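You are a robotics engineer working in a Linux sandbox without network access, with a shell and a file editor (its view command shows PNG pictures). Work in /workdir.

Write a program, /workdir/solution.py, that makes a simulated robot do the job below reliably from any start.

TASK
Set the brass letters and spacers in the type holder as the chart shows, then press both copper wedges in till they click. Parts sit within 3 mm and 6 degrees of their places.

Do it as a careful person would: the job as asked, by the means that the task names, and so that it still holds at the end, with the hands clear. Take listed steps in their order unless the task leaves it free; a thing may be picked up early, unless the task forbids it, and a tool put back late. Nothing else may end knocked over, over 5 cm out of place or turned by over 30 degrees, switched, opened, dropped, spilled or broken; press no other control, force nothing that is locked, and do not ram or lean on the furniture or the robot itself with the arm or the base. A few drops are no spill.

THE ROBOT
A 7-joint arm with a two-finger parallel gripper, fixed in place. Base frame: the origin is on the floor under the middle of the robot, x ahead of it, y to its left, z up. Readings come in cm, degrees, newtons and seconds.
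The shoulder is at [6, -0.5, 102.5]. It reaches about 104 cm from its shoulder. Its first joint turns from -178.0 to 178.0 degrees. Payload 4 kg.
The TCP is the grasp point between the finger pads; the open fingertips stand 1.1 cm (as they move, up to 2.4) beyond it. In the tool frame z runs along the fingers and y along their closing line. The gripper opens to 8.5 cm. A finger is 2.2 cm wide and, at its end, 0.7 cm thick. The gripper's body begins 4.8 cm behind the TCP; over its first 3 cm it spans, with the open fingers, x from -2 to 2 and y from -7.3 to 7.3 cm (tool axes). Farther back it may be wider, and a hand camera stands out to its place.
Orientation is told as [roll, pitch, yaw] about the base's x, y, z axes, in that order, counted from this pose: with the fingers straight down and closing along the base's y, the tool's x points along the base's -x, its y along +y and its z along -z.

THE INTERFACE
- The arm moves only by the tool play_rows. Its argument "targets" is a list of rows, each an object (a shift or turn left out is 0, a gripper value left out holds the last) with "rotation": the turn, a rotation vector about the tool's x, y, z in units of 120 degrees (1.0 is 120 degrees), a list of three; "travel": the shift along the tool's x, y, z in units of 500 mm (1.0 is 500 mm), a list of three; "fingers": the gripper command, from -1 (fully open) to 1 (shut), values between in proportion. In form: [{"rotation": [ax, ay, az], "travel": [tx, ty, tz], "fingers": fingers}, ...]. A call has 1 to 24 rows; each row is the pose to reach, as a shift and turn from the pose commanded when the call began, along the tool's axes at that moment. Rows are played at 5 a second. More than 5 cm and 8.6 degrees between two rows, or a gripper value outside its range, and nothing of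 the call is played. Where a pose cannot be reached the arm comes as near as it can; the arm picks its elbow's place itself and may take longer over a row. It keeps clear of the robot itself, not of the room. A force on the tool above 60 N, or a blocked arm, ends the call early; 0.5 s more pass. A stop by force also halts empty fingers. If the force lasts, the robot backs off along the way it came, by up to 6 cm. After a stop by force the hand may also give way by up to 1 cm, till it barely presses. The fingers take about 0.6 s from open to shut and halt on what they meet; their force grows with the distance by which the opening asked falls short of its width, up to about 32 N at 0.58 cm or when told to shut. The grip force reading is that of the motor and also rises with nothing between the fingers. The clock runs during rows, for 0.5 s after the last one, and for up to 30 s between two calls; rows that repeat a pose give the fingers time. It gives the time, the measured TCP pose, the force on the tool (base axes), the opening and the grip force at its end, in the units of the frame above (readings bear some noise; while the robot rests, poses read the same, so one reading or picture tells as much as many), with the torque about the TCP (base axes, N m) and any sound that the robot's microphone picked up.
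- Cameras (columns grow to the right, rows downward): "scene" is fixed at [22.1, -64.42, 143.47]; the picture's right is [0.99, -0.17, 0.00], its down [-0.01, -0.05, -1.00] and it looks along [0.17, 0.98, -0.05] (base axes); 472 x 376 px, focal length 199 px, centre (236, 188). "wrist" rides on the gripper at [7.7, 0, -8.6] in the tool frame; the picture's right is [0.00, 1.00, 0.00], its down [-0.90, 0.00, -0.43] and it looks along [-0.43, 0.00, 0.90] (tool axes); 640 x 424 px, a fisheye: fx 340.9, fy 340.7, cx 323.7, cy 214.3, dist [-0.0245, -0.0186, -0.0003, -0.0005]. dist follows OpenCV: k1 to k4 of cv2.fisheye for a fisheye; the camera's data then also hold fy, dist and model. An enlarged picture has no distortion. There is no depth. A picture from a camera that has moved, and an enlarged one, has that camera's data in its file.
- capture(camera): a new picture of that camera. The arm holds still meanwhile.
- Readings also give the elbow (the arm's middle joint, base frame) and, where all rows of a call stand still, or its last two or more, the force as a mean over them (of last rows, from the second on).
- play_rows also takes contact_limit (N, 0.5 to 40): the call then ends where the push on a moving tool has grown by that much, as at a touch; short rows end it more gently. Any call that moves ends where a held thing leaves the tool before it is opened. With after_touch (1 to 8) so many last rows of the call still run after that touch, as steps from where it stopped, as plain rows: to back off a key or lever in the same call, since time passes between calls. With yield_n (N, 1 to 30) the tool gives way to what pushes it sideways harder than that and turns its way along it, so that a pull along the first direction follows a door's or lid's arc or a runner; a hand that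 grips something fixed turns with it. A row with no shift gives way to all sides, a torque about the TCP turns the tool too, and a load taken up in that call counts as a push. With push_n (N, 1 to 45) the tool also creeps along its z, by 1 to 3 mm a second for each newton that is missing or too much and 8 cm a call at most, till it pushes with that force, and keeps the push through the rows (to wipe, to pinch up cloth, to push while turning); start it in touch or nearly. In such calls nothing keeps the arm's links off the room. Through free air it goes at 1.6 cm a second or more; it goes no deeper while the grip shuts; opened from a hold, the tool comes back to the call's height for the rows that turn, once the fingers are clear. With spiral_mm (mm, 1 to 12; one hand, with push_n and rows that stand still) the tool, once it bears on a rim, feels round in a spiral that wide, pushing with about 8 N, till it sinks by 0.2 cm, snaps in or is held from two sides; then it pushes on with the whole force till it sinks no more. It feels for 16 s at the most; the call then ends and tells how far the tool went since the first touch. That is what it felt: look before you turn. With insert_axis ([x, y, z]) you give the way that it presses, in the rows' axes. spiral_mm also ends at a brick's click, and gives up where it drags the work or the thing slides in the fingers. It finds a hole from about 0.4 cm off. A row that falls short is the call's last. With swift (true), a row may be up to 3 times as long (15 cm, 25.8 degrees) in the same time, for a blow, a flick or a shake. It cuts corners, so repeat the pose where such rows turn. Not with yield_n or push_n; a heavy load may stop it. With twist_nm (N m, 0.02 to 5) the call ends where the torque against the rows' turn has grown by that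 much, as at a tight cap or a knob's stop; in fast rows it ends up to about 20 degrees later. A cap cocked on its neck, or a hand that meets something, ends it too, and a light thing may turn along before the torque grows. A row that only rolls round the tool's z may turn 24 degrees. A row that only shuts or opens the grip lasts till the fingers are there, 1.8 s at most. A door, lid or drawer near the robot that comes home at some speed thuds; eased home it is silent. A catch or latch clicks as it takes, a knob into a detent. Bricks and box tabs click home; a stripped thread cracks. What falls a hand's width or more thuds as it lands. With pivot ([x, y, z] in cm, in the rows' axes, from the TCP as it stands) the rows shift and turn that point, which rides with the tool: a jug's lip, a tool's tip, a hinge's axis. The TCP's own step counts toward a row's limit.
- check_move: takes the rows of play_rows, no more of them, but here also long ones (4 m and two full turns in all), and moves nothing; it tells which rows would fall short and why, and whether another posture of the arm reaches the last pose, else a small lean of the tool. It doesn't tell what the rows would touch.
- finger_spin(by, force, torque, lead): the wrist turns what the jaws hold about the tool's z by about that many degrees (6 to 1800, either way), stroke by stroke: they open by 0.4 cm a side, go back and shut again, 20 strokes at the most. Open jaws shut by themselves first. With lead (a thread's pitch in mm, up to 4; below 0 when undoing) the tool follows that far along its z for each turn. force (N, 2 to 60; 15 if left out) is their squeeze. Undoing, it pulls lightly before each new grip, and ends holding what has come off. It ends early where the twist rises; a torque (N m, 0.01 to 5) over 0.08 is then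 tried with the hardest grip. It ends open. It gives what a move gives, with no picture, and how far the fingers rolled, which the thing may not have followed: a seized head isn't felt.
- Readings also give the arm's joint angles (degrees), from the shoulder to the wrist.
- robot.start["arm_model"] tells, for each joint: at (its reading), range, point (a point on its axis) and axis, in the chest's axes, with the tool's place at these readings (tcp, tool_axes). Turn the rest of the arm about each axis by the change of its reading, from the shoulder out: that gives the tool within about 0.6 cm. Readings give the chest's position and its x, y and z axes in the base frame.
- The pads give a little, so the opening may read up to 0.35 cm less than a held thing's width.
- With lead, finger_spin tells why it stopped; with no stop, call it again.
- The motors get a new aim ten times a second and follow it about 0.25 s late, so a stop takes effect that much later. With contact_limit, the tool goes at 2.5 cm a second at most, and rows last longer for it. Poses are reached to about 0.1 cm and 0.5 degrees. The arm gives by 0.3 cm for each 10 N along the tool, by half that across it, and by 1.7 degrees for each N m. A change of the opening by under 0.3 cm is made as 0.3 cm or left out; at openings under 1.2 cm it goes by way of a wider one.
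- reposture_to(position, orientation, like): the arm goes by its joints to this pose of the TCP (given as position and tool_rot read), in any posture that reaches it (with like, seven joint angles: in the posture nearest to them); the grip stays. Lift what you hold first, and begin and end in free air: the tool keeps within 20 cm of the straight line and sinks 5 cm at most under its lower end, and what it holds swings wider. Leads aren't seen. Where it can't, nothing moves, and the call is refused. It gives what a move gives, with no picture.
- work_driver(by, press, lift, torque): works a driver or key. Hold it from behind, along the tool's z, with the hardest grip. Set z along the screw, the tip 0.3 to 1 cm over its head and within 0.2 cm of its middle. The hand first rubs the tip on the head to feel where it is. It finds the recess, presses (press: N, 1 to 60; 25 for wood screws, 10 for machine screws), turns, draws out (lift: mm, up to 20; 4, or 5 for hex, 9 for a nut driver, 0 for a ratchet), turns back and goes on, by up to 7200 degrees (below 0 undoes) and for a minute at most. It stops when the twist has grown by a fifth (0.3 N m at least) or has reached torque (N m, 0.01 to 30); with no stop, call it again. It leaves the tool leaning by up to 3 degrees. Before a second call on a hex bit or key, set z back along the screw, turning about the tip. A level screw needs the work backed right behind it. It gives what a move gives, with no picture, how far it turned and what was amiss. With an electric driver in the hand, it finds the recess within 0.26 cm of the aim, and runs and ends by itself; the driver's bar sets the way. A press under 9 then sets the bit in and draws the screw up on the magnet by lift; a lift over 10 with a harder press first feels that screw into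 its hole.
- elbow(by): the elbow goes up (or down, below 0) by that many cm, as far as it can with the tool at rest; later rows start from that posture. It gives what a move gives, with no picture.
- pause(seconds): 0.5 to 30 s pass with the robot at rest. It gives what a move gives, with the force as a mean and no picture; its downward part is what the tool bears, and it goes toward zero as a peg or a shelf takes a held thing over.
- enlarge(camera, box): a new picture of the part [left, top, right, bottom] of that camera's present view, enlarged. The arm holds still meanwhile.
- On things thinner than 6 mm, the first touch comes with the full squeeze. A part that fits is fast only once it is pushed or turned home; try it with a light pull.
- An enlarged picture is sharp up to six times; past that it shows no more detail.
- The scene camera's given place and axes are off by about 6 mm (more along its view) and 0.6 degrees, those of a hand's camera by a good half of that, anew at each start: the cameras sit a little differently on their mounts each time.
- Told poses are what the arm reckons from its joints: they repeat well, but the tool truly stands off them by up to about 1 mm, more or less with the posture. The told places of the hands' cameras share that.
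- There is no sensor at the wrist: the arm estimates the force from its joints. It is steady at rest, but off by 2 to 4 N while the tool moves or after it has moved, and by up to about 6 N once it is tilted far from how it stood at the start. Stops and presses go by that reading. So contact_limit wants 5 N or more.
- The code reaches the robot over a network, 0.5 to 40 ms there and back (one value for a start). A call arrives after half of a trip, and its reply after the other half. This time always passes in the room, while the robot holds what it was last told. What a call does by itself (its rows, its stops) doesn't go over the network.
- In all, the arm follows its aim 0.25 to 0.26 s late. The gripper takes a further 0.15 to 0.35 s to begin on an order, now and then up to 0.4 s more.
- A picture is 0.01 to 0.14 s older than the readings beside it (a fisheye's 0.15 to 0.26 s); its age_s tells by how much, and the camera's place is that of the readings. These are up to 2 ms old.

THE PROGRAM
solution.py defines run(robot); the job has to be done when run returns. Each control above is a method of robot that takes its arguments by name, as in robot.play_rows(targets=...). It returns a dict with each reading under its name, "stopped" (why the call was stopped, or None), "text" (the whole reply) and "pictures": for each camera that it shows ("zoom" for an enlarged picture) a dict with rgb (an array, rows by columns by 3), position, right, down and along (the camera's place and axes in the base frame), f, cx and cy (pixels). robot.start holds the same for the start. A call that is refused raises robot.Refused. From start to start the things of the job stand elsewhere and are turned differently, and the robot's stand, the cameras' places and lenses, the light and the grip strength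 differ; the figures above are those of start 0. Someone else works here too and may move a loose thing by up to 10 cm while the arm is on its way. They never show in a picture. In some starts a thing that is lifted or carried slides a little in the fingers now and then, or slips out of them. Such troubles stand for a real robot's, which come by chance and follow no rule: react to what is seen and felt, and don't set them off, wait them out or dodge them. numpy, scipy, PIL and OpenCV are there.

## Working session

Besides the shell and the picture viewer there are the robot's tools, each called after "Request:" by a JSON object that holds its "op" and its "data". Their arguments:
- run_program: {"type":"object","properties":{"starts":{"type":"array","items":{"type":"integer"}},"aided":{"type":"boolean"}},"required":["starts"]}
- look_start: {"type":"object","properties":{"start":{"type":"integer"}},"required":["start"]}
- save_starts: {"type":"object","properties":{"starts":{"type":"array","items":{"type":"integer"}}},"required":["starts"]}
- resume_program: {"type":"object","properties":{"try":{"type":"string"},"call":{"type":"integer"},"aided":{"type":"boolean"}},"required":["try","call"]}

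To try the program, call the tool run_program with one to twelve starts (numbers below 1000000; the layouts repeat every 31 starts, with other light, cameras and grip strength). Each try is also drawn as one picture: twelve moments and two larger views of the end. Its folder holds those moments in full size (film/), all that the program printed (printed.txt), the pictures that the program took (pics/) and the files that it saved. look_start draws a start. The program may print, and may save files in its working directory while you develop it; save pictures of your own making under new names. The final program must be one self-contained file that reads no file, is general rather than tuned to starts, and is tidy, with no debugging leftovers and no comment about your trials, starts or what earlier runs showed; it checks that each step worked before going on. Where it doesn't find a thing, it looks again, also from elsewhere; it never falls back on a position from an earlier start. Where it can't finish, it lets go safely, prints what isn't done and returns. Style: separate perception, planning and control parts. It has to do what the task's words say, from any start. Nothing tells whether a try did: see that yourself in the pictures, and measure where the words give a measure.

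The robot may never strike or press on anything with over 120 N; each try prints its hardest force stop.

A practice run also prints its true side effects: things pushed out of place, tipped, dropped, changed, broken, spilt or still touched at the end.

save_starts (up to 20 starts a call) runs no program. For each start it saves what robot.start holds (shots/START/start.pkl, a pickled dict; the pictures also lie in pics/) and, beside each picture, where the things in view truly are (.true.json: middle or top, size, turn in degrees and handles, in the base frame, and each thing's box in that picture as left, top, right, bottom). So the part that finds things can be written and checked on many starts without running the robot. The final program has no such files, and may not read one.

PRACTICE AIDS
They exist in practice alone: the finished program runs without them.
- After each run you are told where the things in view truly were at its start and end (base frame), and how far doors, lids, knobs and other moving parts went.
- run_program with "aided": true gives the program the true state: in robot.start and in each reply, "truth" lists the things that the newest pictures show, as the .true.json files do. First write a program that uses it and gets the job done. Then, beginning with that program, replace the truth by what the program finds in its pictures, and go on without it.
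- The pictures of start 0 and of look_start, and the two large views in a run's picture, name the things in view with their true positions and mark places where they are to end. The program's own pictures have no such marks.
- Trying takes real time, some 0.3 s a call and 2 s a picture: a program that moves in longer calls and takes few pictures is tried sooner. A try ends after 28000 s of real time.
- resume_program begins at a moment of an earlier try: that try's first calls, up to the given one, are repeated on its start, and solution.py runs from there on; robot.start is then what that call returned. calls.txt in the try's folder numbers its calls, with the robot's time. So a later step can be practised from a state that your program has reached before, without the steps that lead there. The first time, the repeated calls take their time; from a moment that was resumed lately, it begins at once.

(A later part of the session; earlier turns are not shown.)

```bash
cd /workdir && cat src/d_control.py; sed -n 1,330p src/e_job.py
```

```text
# ======================================================================================
# Control
# ======================================================================================


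class Setback(Exception):
    """A step didn't work out; the job can recover and try again."""


class Dropped(Setback):
    """The held part has left the fingers."""

    def __init__(self, part):
        super().__init__("a part slipped out of the fingers")
        self.metal = part.kind.metal


class Arm:
    """The arm and its gripper. load is the held part in the tool's frame."""
    MOST_ROWS, ROW_SHIFT, ROW_TURN = 24, 4.2, 7.8

    def __init__(self, robot):
        self.robot, self.opening, self.load, self.clicks = robot, FULL_OPENING, None, 0
        self.note(robot.start)

    def note(self, reply):
        R = Rotation.from_euler("xyz", reply["tool_rot"], degrees=True).as_matrix() @ FINGERS_DOWN
        self.tool, self.width = Pose(np.array(reply["position"], float), R), reply["width"]
        self.joints = np.array(reply["joint angles"], float)
        self.clicks += any(line.startswith("heard") and ("snap" in line or "click" in line) for line in reply["text"].split("\n"))
        for line in reply["text"].split("\n"):
            if line.startswith(("heard", "out of", "stopped")) and "as much as was asked" not in line:
                TRACE("   >", reply["time"], line[:150])

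    def play(self, poses, **limits):
        """Goes through the poses, a row for each. Tells whether it got to the end."""
        for first in range(0, len(poses), self.MOST_ROWS):
            rows = []
            for pose in poses[first:first + self.MOST_ROWS]:
                step = self.tool.inverse() @ pose
                rows.append({"travel": (step.p / 50).tolist(), "fingers": 1 - 2 * self.opening / FULL_OPENING,
                             "rotation": (Rotation.from_matrix(step.R).as_rotvec(degrees=True) / 120).tolist()})
            reply = self.robot.play_rows(targets=rows, **limits)
            self.note(reply)
            if self.load and (self.width < 0.9 or "left the tool" in reply["text"]):
                lost, self.load = self.load, None
                raise Dropped(lost)
            if reply["stopped"] or "out of reach" in reply["text"]:
                return False
        return True

    def follow(self, poses, step=ROW_SHIFT, rest=0, **limits):
        """Goes straight from pose to pose in rows no longer than step, and rests for some rows at the end."""
        rows = []
        for start, end in zip([self.tool, *poses], poses):
            shift, spin = end.p - start.p, Rotation.from_matrix(end.R @ start.R.T).as_rotvec()
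            count = int(np.ceil(max(np.linalg.norm(shift) / step, np.degrees(np.linalg.norm(spin)) / self.ROW_TURN, 1)))
            rows += [start.nudged(np.concatenate([shift, spin]) * (k + 1) / count) for k in range(count)]
        return self.play(rows + rows[-1:] * rest, **limits)

    def feel(self, goal, step, force=8):
        """Goes toward a pose, but stops at a touch. Gives the distance that is left."""
        self.follow([goal], step, contact_limit=force)
        return float(np.linalg.norm(goal.p - self.tool.p))

    def settle(self, goal, within=0.03):
        """Takes up what the arm lacks of a pose near by."""
        for _ in range(4):
            if np.linalg.norm(goal.p - self.tool.p) < within and np.abs(goal.R - self.tool.R).max() < 0.007:
                return
            self.follow([goal], 1.0, rest=1)

    def rise(self, by):
        self.follow([self.tool.shifted(UP * by)], 1.2)

    def open_to(self, opening):
        self.opening, self.load = opening, None
        for _ in range(3):
            self.play([self.tool] * 4)
            if abs(self.width - opening) < 0.45:
                return

    def grip(self, load, tolerance):
        """Shuts the fingers. Tells whether they have closed on something as wide as the load."""
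        self.opening = 0.0
        self.play([self.tool] * 5)
        self.load = load if self.width > 0.9 else None
        return abs(self.width - grip_width(load)) < tolerance

    @property
    def gap(self):
        """How far the pads stand apart, or soon will."""
        return round(grip_width(self.load), 1) if self.load else self.opening

    def push(self, force):
        self.play([self.tool] * 6, push_n=force)

    def reposture(self, goal, like):
        angles = Rotation.from_matrix(goal.R @ FINGERS_DOWN).as_euler("xyz", degrees=True)
        self.note(self.robot.reposture_to(position=goal.p.tolist(), orientation=angles.tolist(), like=like.tolist()))


class WristCamera:
    """Takes pictures and gives them as views, with the error of the camera's mount taken out."""
    SHARPEST = 6

    def __init__(self, robot, arm):
        self.robot, self.arm, self.error = robot, arm, np.zeros(6)
        self.lens = View.of_picture(robot.start["pictures"]["wrist"])
        self.mount = arm.tool.inverse() @ self.lens.camera

    def view_of(self, picture):
        screens = finger_screens(self.arm.tool, self.arm.width - 0.1)
        KEEP(picture, self.arm, self.error)
        return View.of_picture(picture, screens).remounted(self.arm.tool, self.error)

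    def wide(self):
        return self.view_of(self.robot.capture(camera="wrist")["pictures"]["wrist"])

    def close_up(self, point, half):
        """An enlarged picture of what lies within so many cm of a point."""
        lens = View(self.lens.rgb, self.arm.tool @ self.mount, self.lens.f, self.lens.centre, self.lens.dist)
        size = np.array(lens.rgb.shape[1::-1])
        reach = int(np.clip(half * lens.scale(point), size[0] / self.SHARPEST / 2, size[1] / 2))
        middle = np.clip(np.round(lens.project(point)).astype(int), reach, size - reach)
        box = [*(middle - reach).tolist(), *(middle + reach).tolist()]
        return self.view_of(self.robot.enlarge(camera="wrist", box=box)["pictures"]["zoom"])


class Pilot:
    """Takes the arm through free air on planned paths."""

    def __init__(self, arm, planner):
        self.arm, self.planner = arm, planner

    def clear(self):
        """Raises the hand over all that stands on the bench."""
        height = self.planner.hover(self.arm.tool, self.arm.gap, self.arm.load).p[2] - self.arm.tool.p[2]
        if height > 0.3:
            self.arm.rise(height)

    def travel(self, goal):
        """Goes to a pose in free air. Tells whether there was a way."""
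        arm = self.arm
        self.clear()
        path = self.planner.path(arm.tool, arm.joints[6], goal, max(arm.gap, round(arm.width, 1)), arm.load)
        if path is None:
            TRACE("no path", arm.tool.p, np.round(tool_angles(arm.tool)), goal.p, np.round(tool_angles(goal)))
            return False
        if not arm.follow(path, rest=2):
            raise Setback("the arm was stopped on its way")
        return True

    def go(self, goal):
        if not self.travel(goal):
            raise Setback("there is no clear way for the arm")

    def look_at(self, target, distance, yaws, tilts):
        """Brings the camera to see a point from so far, at the first of some yaws and tilts that can be reached."""
        self.restore_posture()
        viewpoints = self.planner.viewpoints(target, distance, yaws, tilts, self.arm.gap, self.arm.load)
        return any(self.travel(tool) for tool in itertools.islice(viewpoints, 3))

    def restore_posture(self):
        """Brings the joints back to the planner's kind of posture, if they have strayed from it."""
        arm, reach = self.arm, self.planner.reach
        strayed = np.abs(arm.joints - reach.joints(arm.tool)[0])
        if strayed[2] < 50 and strayed[4:].max() < 70 and reach.allows(arm.tool, 1.0):
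            return
        TRACE("reposture", arm.joints, reach.joints(arm.tool)[0])
        arm.rise(max(0.0, self.planner.bench.floor + 16 - arm.tool.p[2]))
        home = lookout(reach, reach.facing(self.planner.bench.holder.p) + 180, 0)
        arm.reposture(home, reach.joints(home)[0])


# ======================================================================================
# The job
# ======================================================================================


def lookout(reach, azimuth, tilt=45):
    """A high pose near the robot from which the wrist camera looks out in one direction."""
    return tool_pose(reach.shoulder + turn(UP, azimuth) @ (42, 0, 13.5), azimuth - 180, tilt)


def find_workplace(robot, arm, camera, reach):
    """Looks round for the chart and the holder. Gives the bench as known so far and its colours."""
    for azimuth in (50, 35, 65, 10, 90, -20, 120, -50, -80):
        tool = lookout(reach, azimuth)
        try:
            arm.reposture(tool, reach.joints(tool)[0])
        except robot.Refused:
            continue
        view = camera.wide()
        palette = Palette(view)
        chart = find_chart(view, palette)
        holder = chart and find_holder(view, palette, chart(EY * CHART_SHEET[1])[2] + HOLDER_HEIGHT, 2.0)
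        if holder:
            return Bench(holder, chart), palette
    raise Setback("the holder and its chart were not found")


class Scout:
    """Moves the camera about and keeps the knowledge of the bench up to date."""
    NEAR, FAR = 20.0, 38.0
    CALIBRATION_VIEWS = ((0, 0, (40, 28)), (130, 0, (0,)), (65, 0, (0,)), (0, 12, (0, 14, 28)), (0, -12, (0, 14, 28)),
                         (-65, 0, (0,)), (-130, 0, (0,)))

    def __init__(self, pilot, camera, palette):
        self.pilot, self.camera, self.palette = pilot, camera, palette
        self.arm, self.bench, self.reach = pilot.arm, pilot.planner.bench, pilot.planner.reach

    def yaws(self, place, first=0):
        """Yaws for looking at a place, beginning so far from the arm's easiest one."""
        return [self.reach.facing(place) + first + offset for offset in (0, 25, -25, 50, -50, 80, -80)]

    def free_view(self):
        if not self.arm.load:
            self.pilot.clear()
            self.arm.opening = FULL_OPENING

    def calibrate(self):
        """Finds the camera's mount error from views all round the holder. Gives those views and the holder's pose in them."""
        bench, shots = self.bench, []
        self.free_view()
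        self.camera.error = np.zeros(6)
        facing = self.reach.facing(bench.holder.p)
        for offset, aside, tilts in self.CALIBRATION_VIEWS:
            target = bench.holder.p + turn(UP, facing) @ (-0.4 * abs(aside), aside, 0)
            yaws = [facing + offset + extra for extra in (0, 15, -15)]
            if any(self.pilot.look_at(target, distance, yaws, tilts) for distance in (23, 27, 32)):
                shots.append((self.camera.close_up(bench.holder.p, 11), self.arm.tool))
        result = calibrate_mount(shots, self.camera.error, bench.holder, False)
        if result is None:
            raise Setback("the camera could not be calibrated on the holder")
        self.camera.error, bench.holder = result
        TRACE("cal", self.camera.error[:3], np.degrees(self.camera.error[3:]), self.bench.holder.p, round(self.bench.holder.yaw, 1))
        return shots, bench.holder

    def refine_calibration(self, shots, holder):
        """Fits the mount error again, now that the holder's height is known. It may have been moved since those views."""
        holder = holder.shifted(UP * (self.bench.holder.p[2] - holder.p[2]))
        if result := calibrate_mount(shots, self.camera.error, holder, True):
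            self.camera.error = result[0]
        TRACE("cal", self.camera.error[:3], np.degrees(self.camera.error[3:]), self.bench.holder.p, round(self.bench.holder.yaw, 1))

    def locate_holder(self):
        """Looks for the holder afresh."""
        self.free_view()
        for first in (0, 40, -40):
            last = self.bench.holder.p
            if self.pilot.look_at(last, self.FAR, self.yaws(last, first), (30, 38, 20)):
                if holder := find_holder(self.camera.wide(), self.palette, last[2], 0.01):
                    self.bench.holder = Pose.level((*holder.p[:2], last[2]), holder.yaw)
                    return
        raise Setback("the holder was not found")

    def refit_holder(self, view, hidden_by):
        """Corrects the holder's pose from a close view. Tells whether it is still about where it was."""
        holder, quality = fit_holder(view, self.bench.holder, 0.6, 3, hidden_by, rise=0.0)
        TRACE("holder", round(quality, 2), self.bench.holder.local(holder.p), round(holder.yaw - self.bench.holder.yaw, 1))
        if quality > 0.6:
            self.bench.holder = holder
        return quality > 0.6

    def read_chart(self):
        """The rows that the chart asks for."""
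        bench = self.bench
        self.free_view()
        for distance, first in ((36, 0), (31, 20), (31, -20), (42, 0), (27, 0)):
            yaws = [bench.chart.yaw - 90 + first + offset for offset in (0, 12, -12)]
            if not self.pilot.look_at(bench.chart.p, distance, yaws, (50, 44, 38, 30)):
                continue
            chart = find_chart(self.camera.wide(), self.palette) or bench.chart
            view = self.camera.close_up(chart.p, 15)
            chart, quality = fit_chart(view, fit_chart(view, chart)[0])
            if quality > 0.5 and (rows := read_chart(view, chart, self.palette)):
                bench.chart = chart
                return rows
        raise Setback("the chart could not be read")

    def spots_in(self, view, place, half):
        bench = self.bench
        hidden_by = [bench.chart_box(), holder_boxes(bench.holder)[1].grown(0.4), *(box.grown(0.5) for box in bench.known_boxes())]
        frame = Pose.level((*place[:2], bench.floor), bench.chart.yaw)
        return find_spots(view, self.palette, frame, half, hidden_by, bench.holder)

    def survey(self, shift=(0, 0)):
        """Looks over the whole work area for trays and parts."""
        bench, views = self.bench, []
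        self.free_view()
        for across in (30, 15, 0, -15, -30, -45):
            target = bench.frame((across + shift[0], shift[1] - 14, 0))
            if self.pilot.look_at(target, self.FAR, self.yaws(target)[:3], (38, 30, 45, 22)):
                views.append(self.camera.wide())
                bench.add_spots(self.spots_in(views[-1], target, (24, 22)))
        if views:
            middle = Pose.level(bench.frame((*WORK_AREA.mean(axis=0), 0)), bench.chart.yaw)
            bench.trays = find_trays(views, self.palette, middle, np.ptp(WORK_AREA, axis=0) / 2, bench.floor) or bench.trays

    def look_around(self, place, first=0):
        """Looks for parts that have come to lie near a place."""
        self.free_view()
        target = np.array([*place[:2], self.bench.floor])
        if self.pilot.look_at(target, 30, self.yaws(target, first), (30, 38, 15, 45)):
            self.bench.add_spots(self.spots_in(self.camera.wide(), target, (17, 17)))

    def sight(self, view, spot):
        """Tells whether a spot shows in a view, and notes its place and the coloured spots near it."""
        seen = self.spots_in(view, spot.place, (10, 10))
        same = min(seen, key=lambda other: level_distance(other.place, spot.place), default=None)
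        there = same is not None and level_distance(same.place, spot.place) < 2.4
        if there:
            spot.place, spot.metal = same.place, same.metal
        self.bench.add_spots([other for other in seen if other.strength > 0.35 and other.metal != "steel"])
        return there

    def examine(self, spot):
        """Finds out from near by what a spot is and how it rests. Tells whether it is a part; if it is gone, it is forgotten."""
        bench, aside = self.bench, (0, 30, -30)[spot.looks % 3]
        self.free_view()
        spot.part, spot.pending, spot.looks = None, False, spot.looks + 1
        crowded = any(box.distance(spot.place) < 2.5 for box in bench.fixtures() + bench.known_boxes(spot))
        sightings, earlier, misses = [], [], 0
        for first in (55, -55, 0, 130)[:4 if crowded else 3]:
            if not self.pilot.look_at(spot.place, self.NEAR, self.yaws(spot.place, first + aside), (0, 48, 12, 38)):
                continue
            if self.sight(wide := self.camera.wide(), spot):
                sightings.append((self.camera.close_up(spot.place, 3.3), spot.place))
                if self.identify(spot, sightings, earlier, crowded):
                    bench.add_spots([other for other in self.spots_in(wide, spot.place, (10, 10)) if other.strength > 0.35])
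                    return True
            elif (misses := misses + 1) > (crowded or spot.metal == "steel"):
                TRACE("gone", spot.metal, bench.frame.local(spot.place), round(spot.strength, 2))
                bench.spots.remove(spot)
                break
        return False

    def fit_flat(self, view, spot, places):
        """(part, quality) for a spot's part resting flat at each of some (place, floor), the best first."""
        fits = [(*identify_part(view, self.palette, place, spot.metal, floor, self.bench.screens(spot)), floor)
                for place, floor in places]
        return sorted(((part, quality) for part, quality, floor in fits
                       if part and floor in self.bench.floors(part.pose.p, 0.4) and self.bench.has_room_for(spot, part)),
                      key=lambda entry: -entry[1])

    def fit_tumbled(self, sightings, spot, guesses):
        """(part, quality, leaning) for a spot's part from several sides, however it rests."""
        views, places = zip(*sightings)
        kinds = sorted(KINDS_OF[spot.metal], key=lambda kind: kind.width)
        part, quality = find_tumbled_block(views, self.palette, meeting_point(views, places), kinds[1::3] or kinds,
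                                           guesses, self.bench.screens(spot))
        if part is None or part.pose.p[2] - part.half_height < self.bench.floor - 0.3 or not self.bench.has_room_for(spot, part):
            return None, 0.0, False
        TRACE("  tumbled", part.kind.name, part.pose.p, part.pose.R[2], round(quality, 2))
        floors = [floor for floor in self.bench.floors(part.pose.p, 0.4) if abs(part.pose.p[2] - part.half_height - floor) < 0.25]
        if np.abs(part.pose.R[2]).max() > np.cos(np.radians(5)):
            for flat, _ in self.fit_flat(views[-1], spot, [(part.pose.p, floor) for floor in floors]):
                if level_distance(flat.pose.p, part.pose.p) < 0.3:
                    return flat, quality, False
        return part, quality, True

    def identify(self, spot, sightings, earlier, crowded):
        """Fits a part to a spot. A poor fit has to agree with an earlier one; a part that may lean takes two sightings."""
        bench, view = self.bench, sightings[-1][0]
        sight = (view.camera.p - spot.place) / (view.camera.p[2] - spot.place[2])
        fits = self.fit_flat(view, spot, [(spot.place + sight * (floor - bench.floor), floor) for floor in bench.floors(spot.place, 1.2)])
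        (part, quality), leaning = fits[0] if fits else (None, 0.0), False
        least = 0.62 if part and any(level_distance(part.pose.p, place) < 0.3 for place in earlier) else 0.76
        earlier += [part.pose.p] if part else []
        if crowded and (quality < 0.76 or bench.beside_holder(spot.place) < 1.2):
            if len(sightings) < 2:
                TRACE("exam1", spot.metal, round(spot.strength, 2), bench.frame.local(spot.place), round(quality, 2))
                return False
            part, quality, leaning = self.fit_tumbled(sightings[-3:], spot, [part for part, _ in fits])
            least = 0.68 - 0.05 * (len(sightings) - 1)
        TRACE("exam", spot.metal, round(spot.strength, 2), bench.frame.local(spot.place), part and (part.kind.name, part.pose.p, round(part.pose.R[2, 2], 1), round(level_heading(part.pose))), round(quality, 2), leaning)
        if quality < least:
            return False
        spot.part, spot.leaning, spot.doubtful = part, leaning, quality < 0.7
        spot.place = np.array([*part.pose.p[:2], spot.place[2]])
        bench.borne.append(spot.place)
        if not leaning and not (part.upright and part.kind.strokes and glyph_score(view, part) > 0.6):
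            self.tell_head_from_foot(spot, view)
        return True

    def tell_head_from_foot(self, spot, view):
        part, hidden_by = spot.part, self.bench.screens(spot)
        evidence = head_evidence(view, self.palette, part, hidden_by)
        along = heading(part.pose.R[:, 2 if part.lying else 0])
        facing = self.reach.facing(part.pose.p)
        TRACE("  head", round(evidence, 2))
        for yaw in sorted(along + np.array([0, 90, 180, 270]), key=lambda yaw: abs(wrap(yaw - facing)) + 90 * ((yaw - along) % 180 > 1))[:3]:
            if abs(evidence) > (0.2 if part.lying else 0.1):
                break
            if self.pilot.look_at(part.pose.p, self.NEAR - 2, [yaw], (-12, 0, 60, 50)):
                evidence += head_evidence(self.camera.close_up(part.pose.p, 2.5), self.palette, part, hidden_by)
                TRACE("  head", round(evidence, 2))
        spot.part = part if evidence > 0 else part.reversed()

    def waiting(self, near=None, within=np.inf):
        return [spot for spot in self.bench.spots if spot.pending and (near is None or level_distance(spot.place, near) < within)]

    def examine_new(self, least, near=None, within=np.inf):
        """Examines all spots of some promise that have not been looked at, the nearest first."""
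        for _ in range(25):
            if promising := [spot for spot in self.waiting(near, within) if spot.promise > least]:
                self.examine(min(promising, key=lambda spot: level_distance(spot.place, self.arm.tool.p)))

    def find_one_more(self, metal, near=None, within=np.inf):
        """Examines spots, the likeliest to be of a metal first, till one proves to be a part. Tells whether one did."""
        spots = sorted(self.waiting(near, within), key=lambda spot: (spot.metal != metal, -spot.strength))
        return any(self.examine(spot) for spot in spots)

    def look_across_holder(self, attempt):
        """A close view across the channels, with the holder's pose corrected; None if there is none."""
        bench = self.bench
        facing = self.reach.facing(bench.holder.p)
        across = min((bench.holder.yaw + 90, bench.holder.yaw - 90), key=lambda yaw: abs(wrap(yaw - facing)))
        lean, tilts = ((0, (0, 50)), (12, (0, 50)), (-12, (50, -8, 0)), (0, (-8, 50)))[attempt]
        if not self.pilot.look_at(bench.holder.p, self.NEAR, [across + lean], tilts):
            return None
        view = self.camera.close_up(bench.holder.p, 8.2)
        if self.refit_holder(view, bench.known_boxes()):
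            return view
        self.locate_holder()
        return None

    def read_row(self, view, row, found):
        """Adds to found where the parts of a row sit: those that were set, and the next ones if they are there."""
        bench, end = self.bench, -CHANNEL_HALF[0]
        for slot in row:
            near = found.get(slot, bench.seated.get(slot, end + slot.kind.width / 2 + 0.3))
            if slot not in found:
                hidden_by = [box.grown(-0.1) for box in bench.seated_boxes(slot)]
                if (x := find_seated(view, self.palette, bench.holder, slot, near, 0.65, hidden_by)) is not None:
                    found[slot] = near = x
                elif slot not in bench.seated:
                    return
            end = near + slot.kind.width / 2

    def check_holder(self):
        """Looks which parts sit in their channels. All else on the holder counts as loose."""
        bench, found, views = self.bench, {}, []
        self.free_view()
        for attempt in range(4):
            if view := self.look_across_holder(attempt):
                views.append(view)
                for row in bench.rows:
                    self.read_row(view, row, found)
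                TRACE("seat", " | ".join(SEAT)); SEAT.clear()
                if all(slot in found for slot in bench.seated):
                    break
        if not views:
            raise Setback("the holder could not be looked at")
        lost = bench.reseat(found)
        bench.add_spots([spot for spot in self.spots_in(views[-1], bench.holder.p, (9, 7)) if bench.beside_holder(spot.place) < 1.5])
        if lost:
            raise Setback("a part doesn't sit in its channel")

    def find_dropped(self, place, metal):
        """Looks for a part that fell near a place, from more sides until one more is known. It may have struck others."""
        before = len(self.bench.known_boxes())
        for first in (0, 60, -60):
            self.look_around(place, first)
            if first == 0 and self.bench.beside_holder(place) < 8:
                self.check_holder()
            while len(self.bench.known_boxes()) <= before and self.find_one_more(metal, place, 14):
                pass
            if len(self.bench.known_boxes()) > before:
                return
            if first == 0:
                self.bench.forget_near(place, 9)


class Handler:
    """What the hand does with the parts. Each step checks its outcome and raises a Setback if that is amiss."""
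    RELEASE = 3.0

    def __init__(self, scout):
        self.scout, self.pilot, self.arm, self.camera = scout, scout.pilot, scout.arm, scout.camera
        self.planner, self.bench = scout.pilot.planner, scout.bench

    def fingertips_at(self, point):
        """Brings the shut fingers over a point given in the holder's frame. Gives the tool's pose with their tips there."""
        def pose(yaw):
            return tool_pose(self.bench.holder(point) + UP * tip_length(0), self.bench.holder.yaw + yaw)

        yaw = min((0, 180), key=lambda yaw: abs(self.planner.reach.joints(pose(yaw))[0][6]))
        self.pilot.clear()
        self.arm.opening = 0.0
        self.come_over_holder(lambda: self.planner.hover(pose(yaw), 0.0), point)
        self.arm.settle(self.planner.hover(pose(yaw), 0.0), 0.08)
        return pose(yaw)

    def come_over_holder(self, goal, point):
        """Goes to a pose over the holder and measures the holder from there. goal gives that pose for the holder as known."""
        arm, opening = self.arm, self.arm.opening
        for _ in range(3):
            arm.opening = opening
            self.pilot.go(goal())
            held = [Part(arm.load.kind, arm.tool @ arm.load.pose).box.grown(0.2)] if arm.load else []
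            view = self.camera.close_up(self.bench.holder((point[0], point[1] / 2, 0)), 7.5)
```

```bash
cd /workdir && sed -n 331,700p src/e_job.py
```

```text
            if self.scout.refit_holder(view, held + self.bench.known_boxes()):
                return
            self.scout.locate_holder()
        raise Setback("the holder was not made out from above")

    def feel_holder_height(self):
        """Corrects the holder's height by a light touch between its channels. Tells whether it was felt."""
        tool = self.fingertips_at((0, 0, 0))
        self.arm.feel(tool.shifted(UP * 0.6), 0.4)
        self.arm.feel(tool.shifted(UP * -0.6), 0.1, 6)
        self.arm.push(8)
        offset = self.arm.tool.p[2] - tool.p[2]
        TRACE("touch", round(offset, 2))
        self.pilot.clear()
        if abs(offset) < 0.4:
            self.bench.holder = self.bench.holder.shifted(UP * offset)
        return abs(offset) < 0.4

    def pick(self, spot, move, trusting):
        """Takes a part up after a last look at it. When trusting, it doesn't matter if that look is unclear."""
        arm = self.arm
        self.pilot.clear()
        arm.opening = move.opening
        self.pilot.go(self.planner.hover(move.tool, move.opening))
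        view = self.camera.close_up(spot.part.pose.p, 2.8)
        part = track_part(view, self.scout.palette, spot.part, self.bench.screens(spot)) or (spot.part if trusting else None)
        if part is None or level_distance(part.pose.p, spot.part.pose.p) > 0.5:
            spot.forget()
            raise Setback("a part is no longer where it was")
        tool = part.pose @ spot.part.pose.inverse() @ move.tool
        arm.settle(self.planner.hover(tool, move.opening), 0.12)
        if arm.feel(tool, 0.4) > 0.35:
            spot.forget()
            raise Setback("the fingers met something on the way down to a part")
        arm.settle(tool, 0.06)
        if not arm.grip(move.load, 0.7 if spot.leaning else 0.3):
            TRACE("width", arm.width)
            arm.open_to(move.opening)
            spot.forget()
            raise Setback("the fingers didn't close on the part")
        self.bench.spots.remove(spot)
        if not arm.follow(self.planner.lift_off(arm.tool, arm.gap, arm.load), 1.3):
            raise Setback("the arm was stopped while it lifted a part")

    def drag(self, spot, drag):
        """Pulls a part over the bench, pressing lightly on it with the shut fingertips."""
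        arm, hover = self.arm, self.planner.hover(drag.tool, 0.0)
        self.pilot.clear()
        arm.opening = 0.0
        self.pilot.go(hover)
        arm.settle(hover, 0.08)
        spot.forget()
        spot.drags += 1
        if not 0.15 < arm.feel(drag.tool.shifted(UP * -0.6), 0.15, 5) < 1.2:
            raise Setback("the fingertips didn't meet the part")
        TRACE("drag", drag.way, arm.tool.p - drag.tool.p)
        arm.follow([arm.tool.shifted(drag.way)], 0.25, push_n=6)
        TRACE("dragged", arm.tool.p - drag.tool.p)
        spot.place = spot.place + drag.way * 0.6
        self.pilot.clear()

    def look_at_load(self):
        """Corrects how the part sits in the fingers. Tells whether it was made out."""
        arm = self.arm
        expected = Part(arm.load.kind, arm.tool @ arm.load.pose)
        view = self.camera.close_up(expected.pose.p, 2.8)
        view.screens = view.screens[:2]
        part = fit_held(view, arm.tool, expected)
        if part:
            arm.load = Part(part.kind, arm.tool.inverse() @ part.pose)
        return part is not None

    def put_down(self, goal):
        """Leaves the held part at a goal on the bench. Gives its new spot."""
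        arm = self.arm
        tool = goal.pose @ arm.load.pose.inverse()
        self.pilot.go(self.planner.hover(tool, arm.gap, arm.load))
        if arm.feel(tool.shifted(UP * 0.9), 0.35) > 0.5:
            raise Setback("something is in the way where a part was to be put down")
        left = arm.feel(tool.shifted(UP * -0.8), 0.08, 6)
        TRACE("down", round(left, 2))
        return self.let_go()

    def let_go(self):
        arm = self.arm
        spot = Spot.over(Part(arm.load.kind, arm.tool @ arm.load.pose), self.bench.floor)
        arm.open_to(round(arm.gap + 1.1, 1))
        self.pilot.clear()
        self.bench.spots.append(spot)
        return spot

    def put_aside(self):
        """Gets rid of the held part at a free place, as upright as it can be put."""
        arm, planner = self.arm, self.planner
        self.pilot.clear()
        self.look_at_load()
        for place in planner.free_places(arm.tool.p):
            if goal := planner.disposal(arm.load, tool_angles(arm.tool)[1], [place], self.bench.obstacles()):
                try:
                    return self.put_down(goal)
                except Dropped:
                    raise
                except Setback:
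                    self.pilot.clear()
                    self.pilot.restore_posture()
        arm.feel(Pose(np.array([*arm.tool.p[:2], self.bench.floor]), arm.tool.R), 0.2)
        return self.let_go()

    def over_slot(self, slot, x, lift, aside=0.0, twist=0.0):
        """The tool's pose that holds the load so far over its seat."""
        pose = slot.part_at(self.bench.holder, x, lift).pose @ Pose.level((0, aside, 0), twist)
        return pose @ self.arm.load.pose.inverse()

    def line_up(self, slot, x):
        """Brings the held part over its channel, and measures the holder and the grip from there."""
        arm, planned = self.arm, self.arm.load
        self.come_over_holder(lambda: self.over_slot(slot, x, self.planner.ENTRY_LIFT), (x, slot.y))
        self.look_at_load()
        slid = planned.pose.local(arm.load.pose.p)
        if angle_between(planned.pose.R[:, 2], arm.load.pose.R[:, 2]) > 10 or not (-0.55 < slid[2] < 0.45 and abs(slid[0]) < 0.5):
            raise Setback("a part has slid too far in the fingers")

    def set_in(self, slot):
        """Lets the held part down into its channel and slides it against the row."""
        arm, x = self.arm, self.planner.entry(slot)
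        self.line_up(slot, x)
        arm.settle(self.over_slot(slot, x, self.planner.ENTRY_LIFT), 0.06)
        tries = [(0, 0, 0), (0, 0.1, 0), (0, -0.1, 0), (0, 0, 1.5), (0, 0, -1.5), (0, 0.2, 0), (0, -0.2, 0)]
        if slot.kind is WEDGE:
            tries[1:1] = [(0.15, 0, 0), (-0.15, 0, 0)]
        for ahead, aside, twist in tries:
            ready = self.over_slot(slot, x + ahead, CHANNEL_DEPTH + 0.35, aside, twist)
            if arm.feel(ready, 0.25) > 0.4:
                raise Setback("something is in the way over the channel")
            arm.settle(ready)
            left = arm.feel(self.over_slot(slot, x + ahead, 0.06, aside, twist), 0.1)
            TRACE("in", slot.kind.name, ahead, aside, twist, "left", round(left, 2))
            if left < 0.55:
                break
            arm.rise(0.4)
        else:
            raise Setback("a part doesn't go into its channel")
        if slot.kind is not WEDGE:
            if left > 0.15:
                arm.rise(0.15)
            along = self.bench.holder.R[:, 0]
            left = arm.feel(arm.tool.shifted(along * (slot.x - 0.15 - x)), 0.1)
            TRACE("slide", round(left, 2))
        self.bench.seated[slot] = float(self.bench.holder.local(arm.tool(arm.load.pose.p))[0])
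        arm.open_to(self.RELEASE)
        self.pilot.clear()

    def close_up_row(self, slot):
        """Pushes a row together with the shut fingertips, by the slot's part, which is its last one."""
        face = slot.kind.width / 2 + PAD_HALF_WIDTH
        start = self.bench.seated[slot] + face + 0.35
        tool = self.fingertips_at((start, slot.y, 0.25))
        along = self.bench.holder.R[:, 0]
        if self.arm.feel(tool, 0.3) < 0.35:
            self.arm.feel(tool.shifted(along * (slot.x + face - 0.15 - start)), 0.1)
            self.arm.follow([self.arm.tool.shifted(along * 0.4)])
            self.bench.seated[slot] = slot.x
        self.pilot.clear()

    def press(self, slot):
        """Presses a wedge down with the shut fingertips, harder and harder till it clicks. Tells whether it did."""
        arm, clicks = self.arm, self.arm.clicks
        tool = self.fingertips_at((self.bench.seated[slot] + 0.4, slot.y, WEDGE.height - CHANNEL_DEPTH))
        if arm.feel(tool.shifted(UP * -0.6), 0.1, 6) < 0.15:
            raise Setback("the fingertips didn't meet the wedge")
        for force in (14, 22, 30, 38, 45):
            if arm.clicks > clicks:
                break
            arm.push(force)
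            TRACE("press", force, arm.clicks, round(arm.tool.p[2] - tool.p[2], 2))
        self.pilot.clear()
        return arm.clicks > clicks


class Job:
    ROUNDS, SETBACKS = 16, 9
    GAP_ALLOWED = 0.18

    def __init__(self, robot):
        self.robot, self.arm, self.reach = robot, Arm(robot), Reach(robot.start)
        self.camera = WristCamera(robot, self.arm)
        self.rows, self.scout = [], None

    def prepare(self):
        """Finds the workplace, calibrates the camera there, reads the chart and takes stock of the parts."""
        self.bench, palette = find_workplace(self.robot, self.arm, self.camera, self.reach)
        self.planner = Planner(self.reach, self.bench)
        self.pilot = Pilot(self.arm, self.planner)
        self.scout = Scout(self.pilot, self.camera, palette)
        self.handler = Handler(self.scout)
        shots, holder = self.scout.calibrate()
        if self.handler.feel_holder_height():
            self.scout.refine_calibration(shots, holder)
        rows = self.scout.read_chart()
        TRACE("chart", [[slot.kind.name[0] for slot in row] for row in rows])
        self.scout.survey()
        TRACE("trays", [(self.bench.frame.local(tray.p), round(tray.yaw)) for tray in self.bench.trays])
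        TRACE("spots", " ".join("%s%.2f(%.0f,%.0f)" % (s.metal[0], s.strength, *self.bench.frame.local(s.place)[:2]) for s in self.bench.spots))
        self.scout.examine_new(0.35)
        self.rows = self.bench.rows = rows

    def candidates(self, kind, guessing):
        """Spots that hold a part of this kind, the handiest first. A letter that doesn't stand can only be guessed."""
        def fits(spot):
            if spot.part.kind.metal != kind.metal:
                return False
            return guessing if kind.strokes and (spot.leaning or not spot.part.upright) else spot.part.kind is kind

        return sorted((spot for spot in self.bench.spots if spot.part and fits(spot)),
                      key=lambda spot: (round(abs(spot.part.kind.width - kind.width), 1), spot.doubtful,
                                        not spot.part.upright, level_distance(spot.place, self.last_place)))

    def search(self, stage, near):
        """Looks for lost parts, farther afield with each stage."""
        if stage < 2:
            self.scout.look_around(near, 60 * stage)
        else:
            self.bench.spots[:] = [spot for spot in self.bench.spots if spot.part]
            self.bench.forget_near(near, 20 * (stage - 2))
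            self.scout.survey(((0, 0), (7, -7), (-7, 7))[(stage - 2) % 3])

    def known_move(self, slot):
        """A known part for a slot and the next move with it, or None. What lies loose on the holder goes first."""
        wanted = self.candidates(slot.kind, guessing=False) or self.candidates(slot.kind, guessing=True)
        for spot in self.bench.astray() + wanted:
            self.scout.examine_new(-1, spot.place, 5)
            if move := self.planner.next_move(spot, slot if spot in wanted else None):
                return spot, move
            TRACE("no move", spot.part.kind.name, spot.part.pose.p)
        return None

    def choose(self, slot):
        """A part for a slot and the next move with it, after searching as long as it takes."""
        for stage in range(6):
            if stage:
                self.search(stage - 1, self.last_place)
            self.scout.examine_new(0.35)
            while not (chosen := self.known_move(slot)) and self.scout.find_one_more(slot.kind.metal):
                pass
            if chosen:
                return chosen
        return None, None

    def recover(self, setback):
        """After a setback: raises the hand, gets rid of what it holds, and notes where a part may have got to."""
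        TRACE("SETBACK", setback)
        self.last_place = self.arm.tool.p
        try:
            self.pilot.clear()
            self.pilot.restore_posture()
            if isinstance(setback, Dropped):
                self.scout.find_dropped(self.last_place, setback.metal)
            elif self.arm.load:
                self.handler.put_aside()
                self.scout.check_holder()
                for spot in self.bench.spots:
                    spot.pending |= not spot.part and self.bench.beside_holder(spot.place) < 1
        except (Setback, self.robot.Refused) as again:
            TRACE("SETBACK again", again)
            if isinstance(again, Dropped):
                self.recover(again)

    def advance(self, slot, setbacks):
        """Makes one move toward filling a slot. Tells whether there was one to make."""
        if self.arm.load:
            self.handler.put_aside()
        self.pilot.restore_posture()
        before = [other for other in self.bench.seated if other.y == slot.y]
        if slot.kind is WEDGE and self.bench.seated[before[-1]] > before[-1].x + self.GAP_ALLOWED:
            self.handler.close_up_row(before[-1])
            self.scout.check_holder()
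        spot, move = self.choose(slot)
        if move is None:
            return False
        self.last_place = spot.place
        if isinstance(move, Drag):
            self.handler.drag(spot, move)
            return True
        TRACE("move", slot.kind.name, spot.part.pose.p, "open", move.opening, np.round(tool_angles(move.tool)),
              move.goal and (move.goal.pose.p, np.round(tool_angles(move.tool_for(move.goal)))))
        self.handler.pick(spot, move, trusting=setbacks >= 2 and setbacks % 2 == 0)
        if move.goal:
            self.last_place = self.handler.put_down(move.goal).place
            if self.bench.beside_holder(spot.place) < 1:
                self.scout.check_holder()
        else:
            self.last_place = self.bench.holder.p
            self.handler.set_in(slot)
            self.scout.check_holder()
        return True

    def fill(self, slots):
        """Fills some slots in their order. Tells whether all of them are filled."""
        rounds, setbacks, self.last_place = {}, {}, self.bench.holder.p
        while slot := next((slot for slot in slots if slot not in self.bench.seated), None):
            rounds[slot] = rounds.get(slot, 0) + 1
            if rounds[slot] > self.ROUNDS or setbacks.get(slot, 0) >= self.SETBACKS:
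                return False
            try:
                if not self.advance(slot, setbacks.get(slot, 0)):
                    return False
            except (Setback, self.robot.Refused) as setback:
                setbacks[slot] = setbacks.get(slot, 0) + 1
                self.recover(setback)
        return True

    def lock(self, row):
        """Sets a row's wedge and presses it till it clicks."""
        for _ in range(3):
            clicks = self.arm.clicks
            if row[-1] in self.bench.clicked or not self.fill(row):
                return
            try:
                if self.arm.clicks > clicks or self.handler.press(row[-1]):
                    self.bench.clicked.add(row[-1])
                self.scout.check_holder()
            except (Setback, self.robot.Refused) as setback:
                self.recover(setback)

    def do(self):
        for attempt in range(3):
            try:
                self.prepare()
                break
            except (Setback, self.robot.Refused) as setback:
                print("Preparation failed:", setback)
                self.arm.rise(8)
        if self.rows and all([self.fill(row[:-1]) for row in self.rows]):
            for row in self.rows:
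                self.lock(row)

    def finish(self):
        """Lets go of anything held, clears the hand away and tells what is done."""
        try:
            if self.arm.load:
                self.handler.put_aside()
            if self.scout:
                self.scout.free_view()
                self.arm.rise(max(0.0, self.bench.floor + 14 - self.arm.tool.p[2]))
        except (Setback, self.robot.Refused) as setback:
            print("While clearing the hand away:", setback)
        undone = [] if self.rows else ["nothing is set"]
        for number, row in enumerate(self.rows, 1):
            for slot in row:
                if slot not in self.bench.seated:
                    undone.append(f"{slot.kind.name} of row {number} is not set")
                elif abs(self.bench.seated[slot] - slot.x) > 0.3:
                    undone.append(f"{slot.kind.name} of row {number} is off its place")
            if row[-1] not in self.bench.clicked:
                undone.append(f"the wedge of row {number} has not clicked")
        print("Not done: " + "; ".join(undone) if undone else "Both rows are set and both wedges have clicked.")


def run(robot):
    job = Job(robot)
    try:
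        job.do()
    finally:
        job.finish()
```

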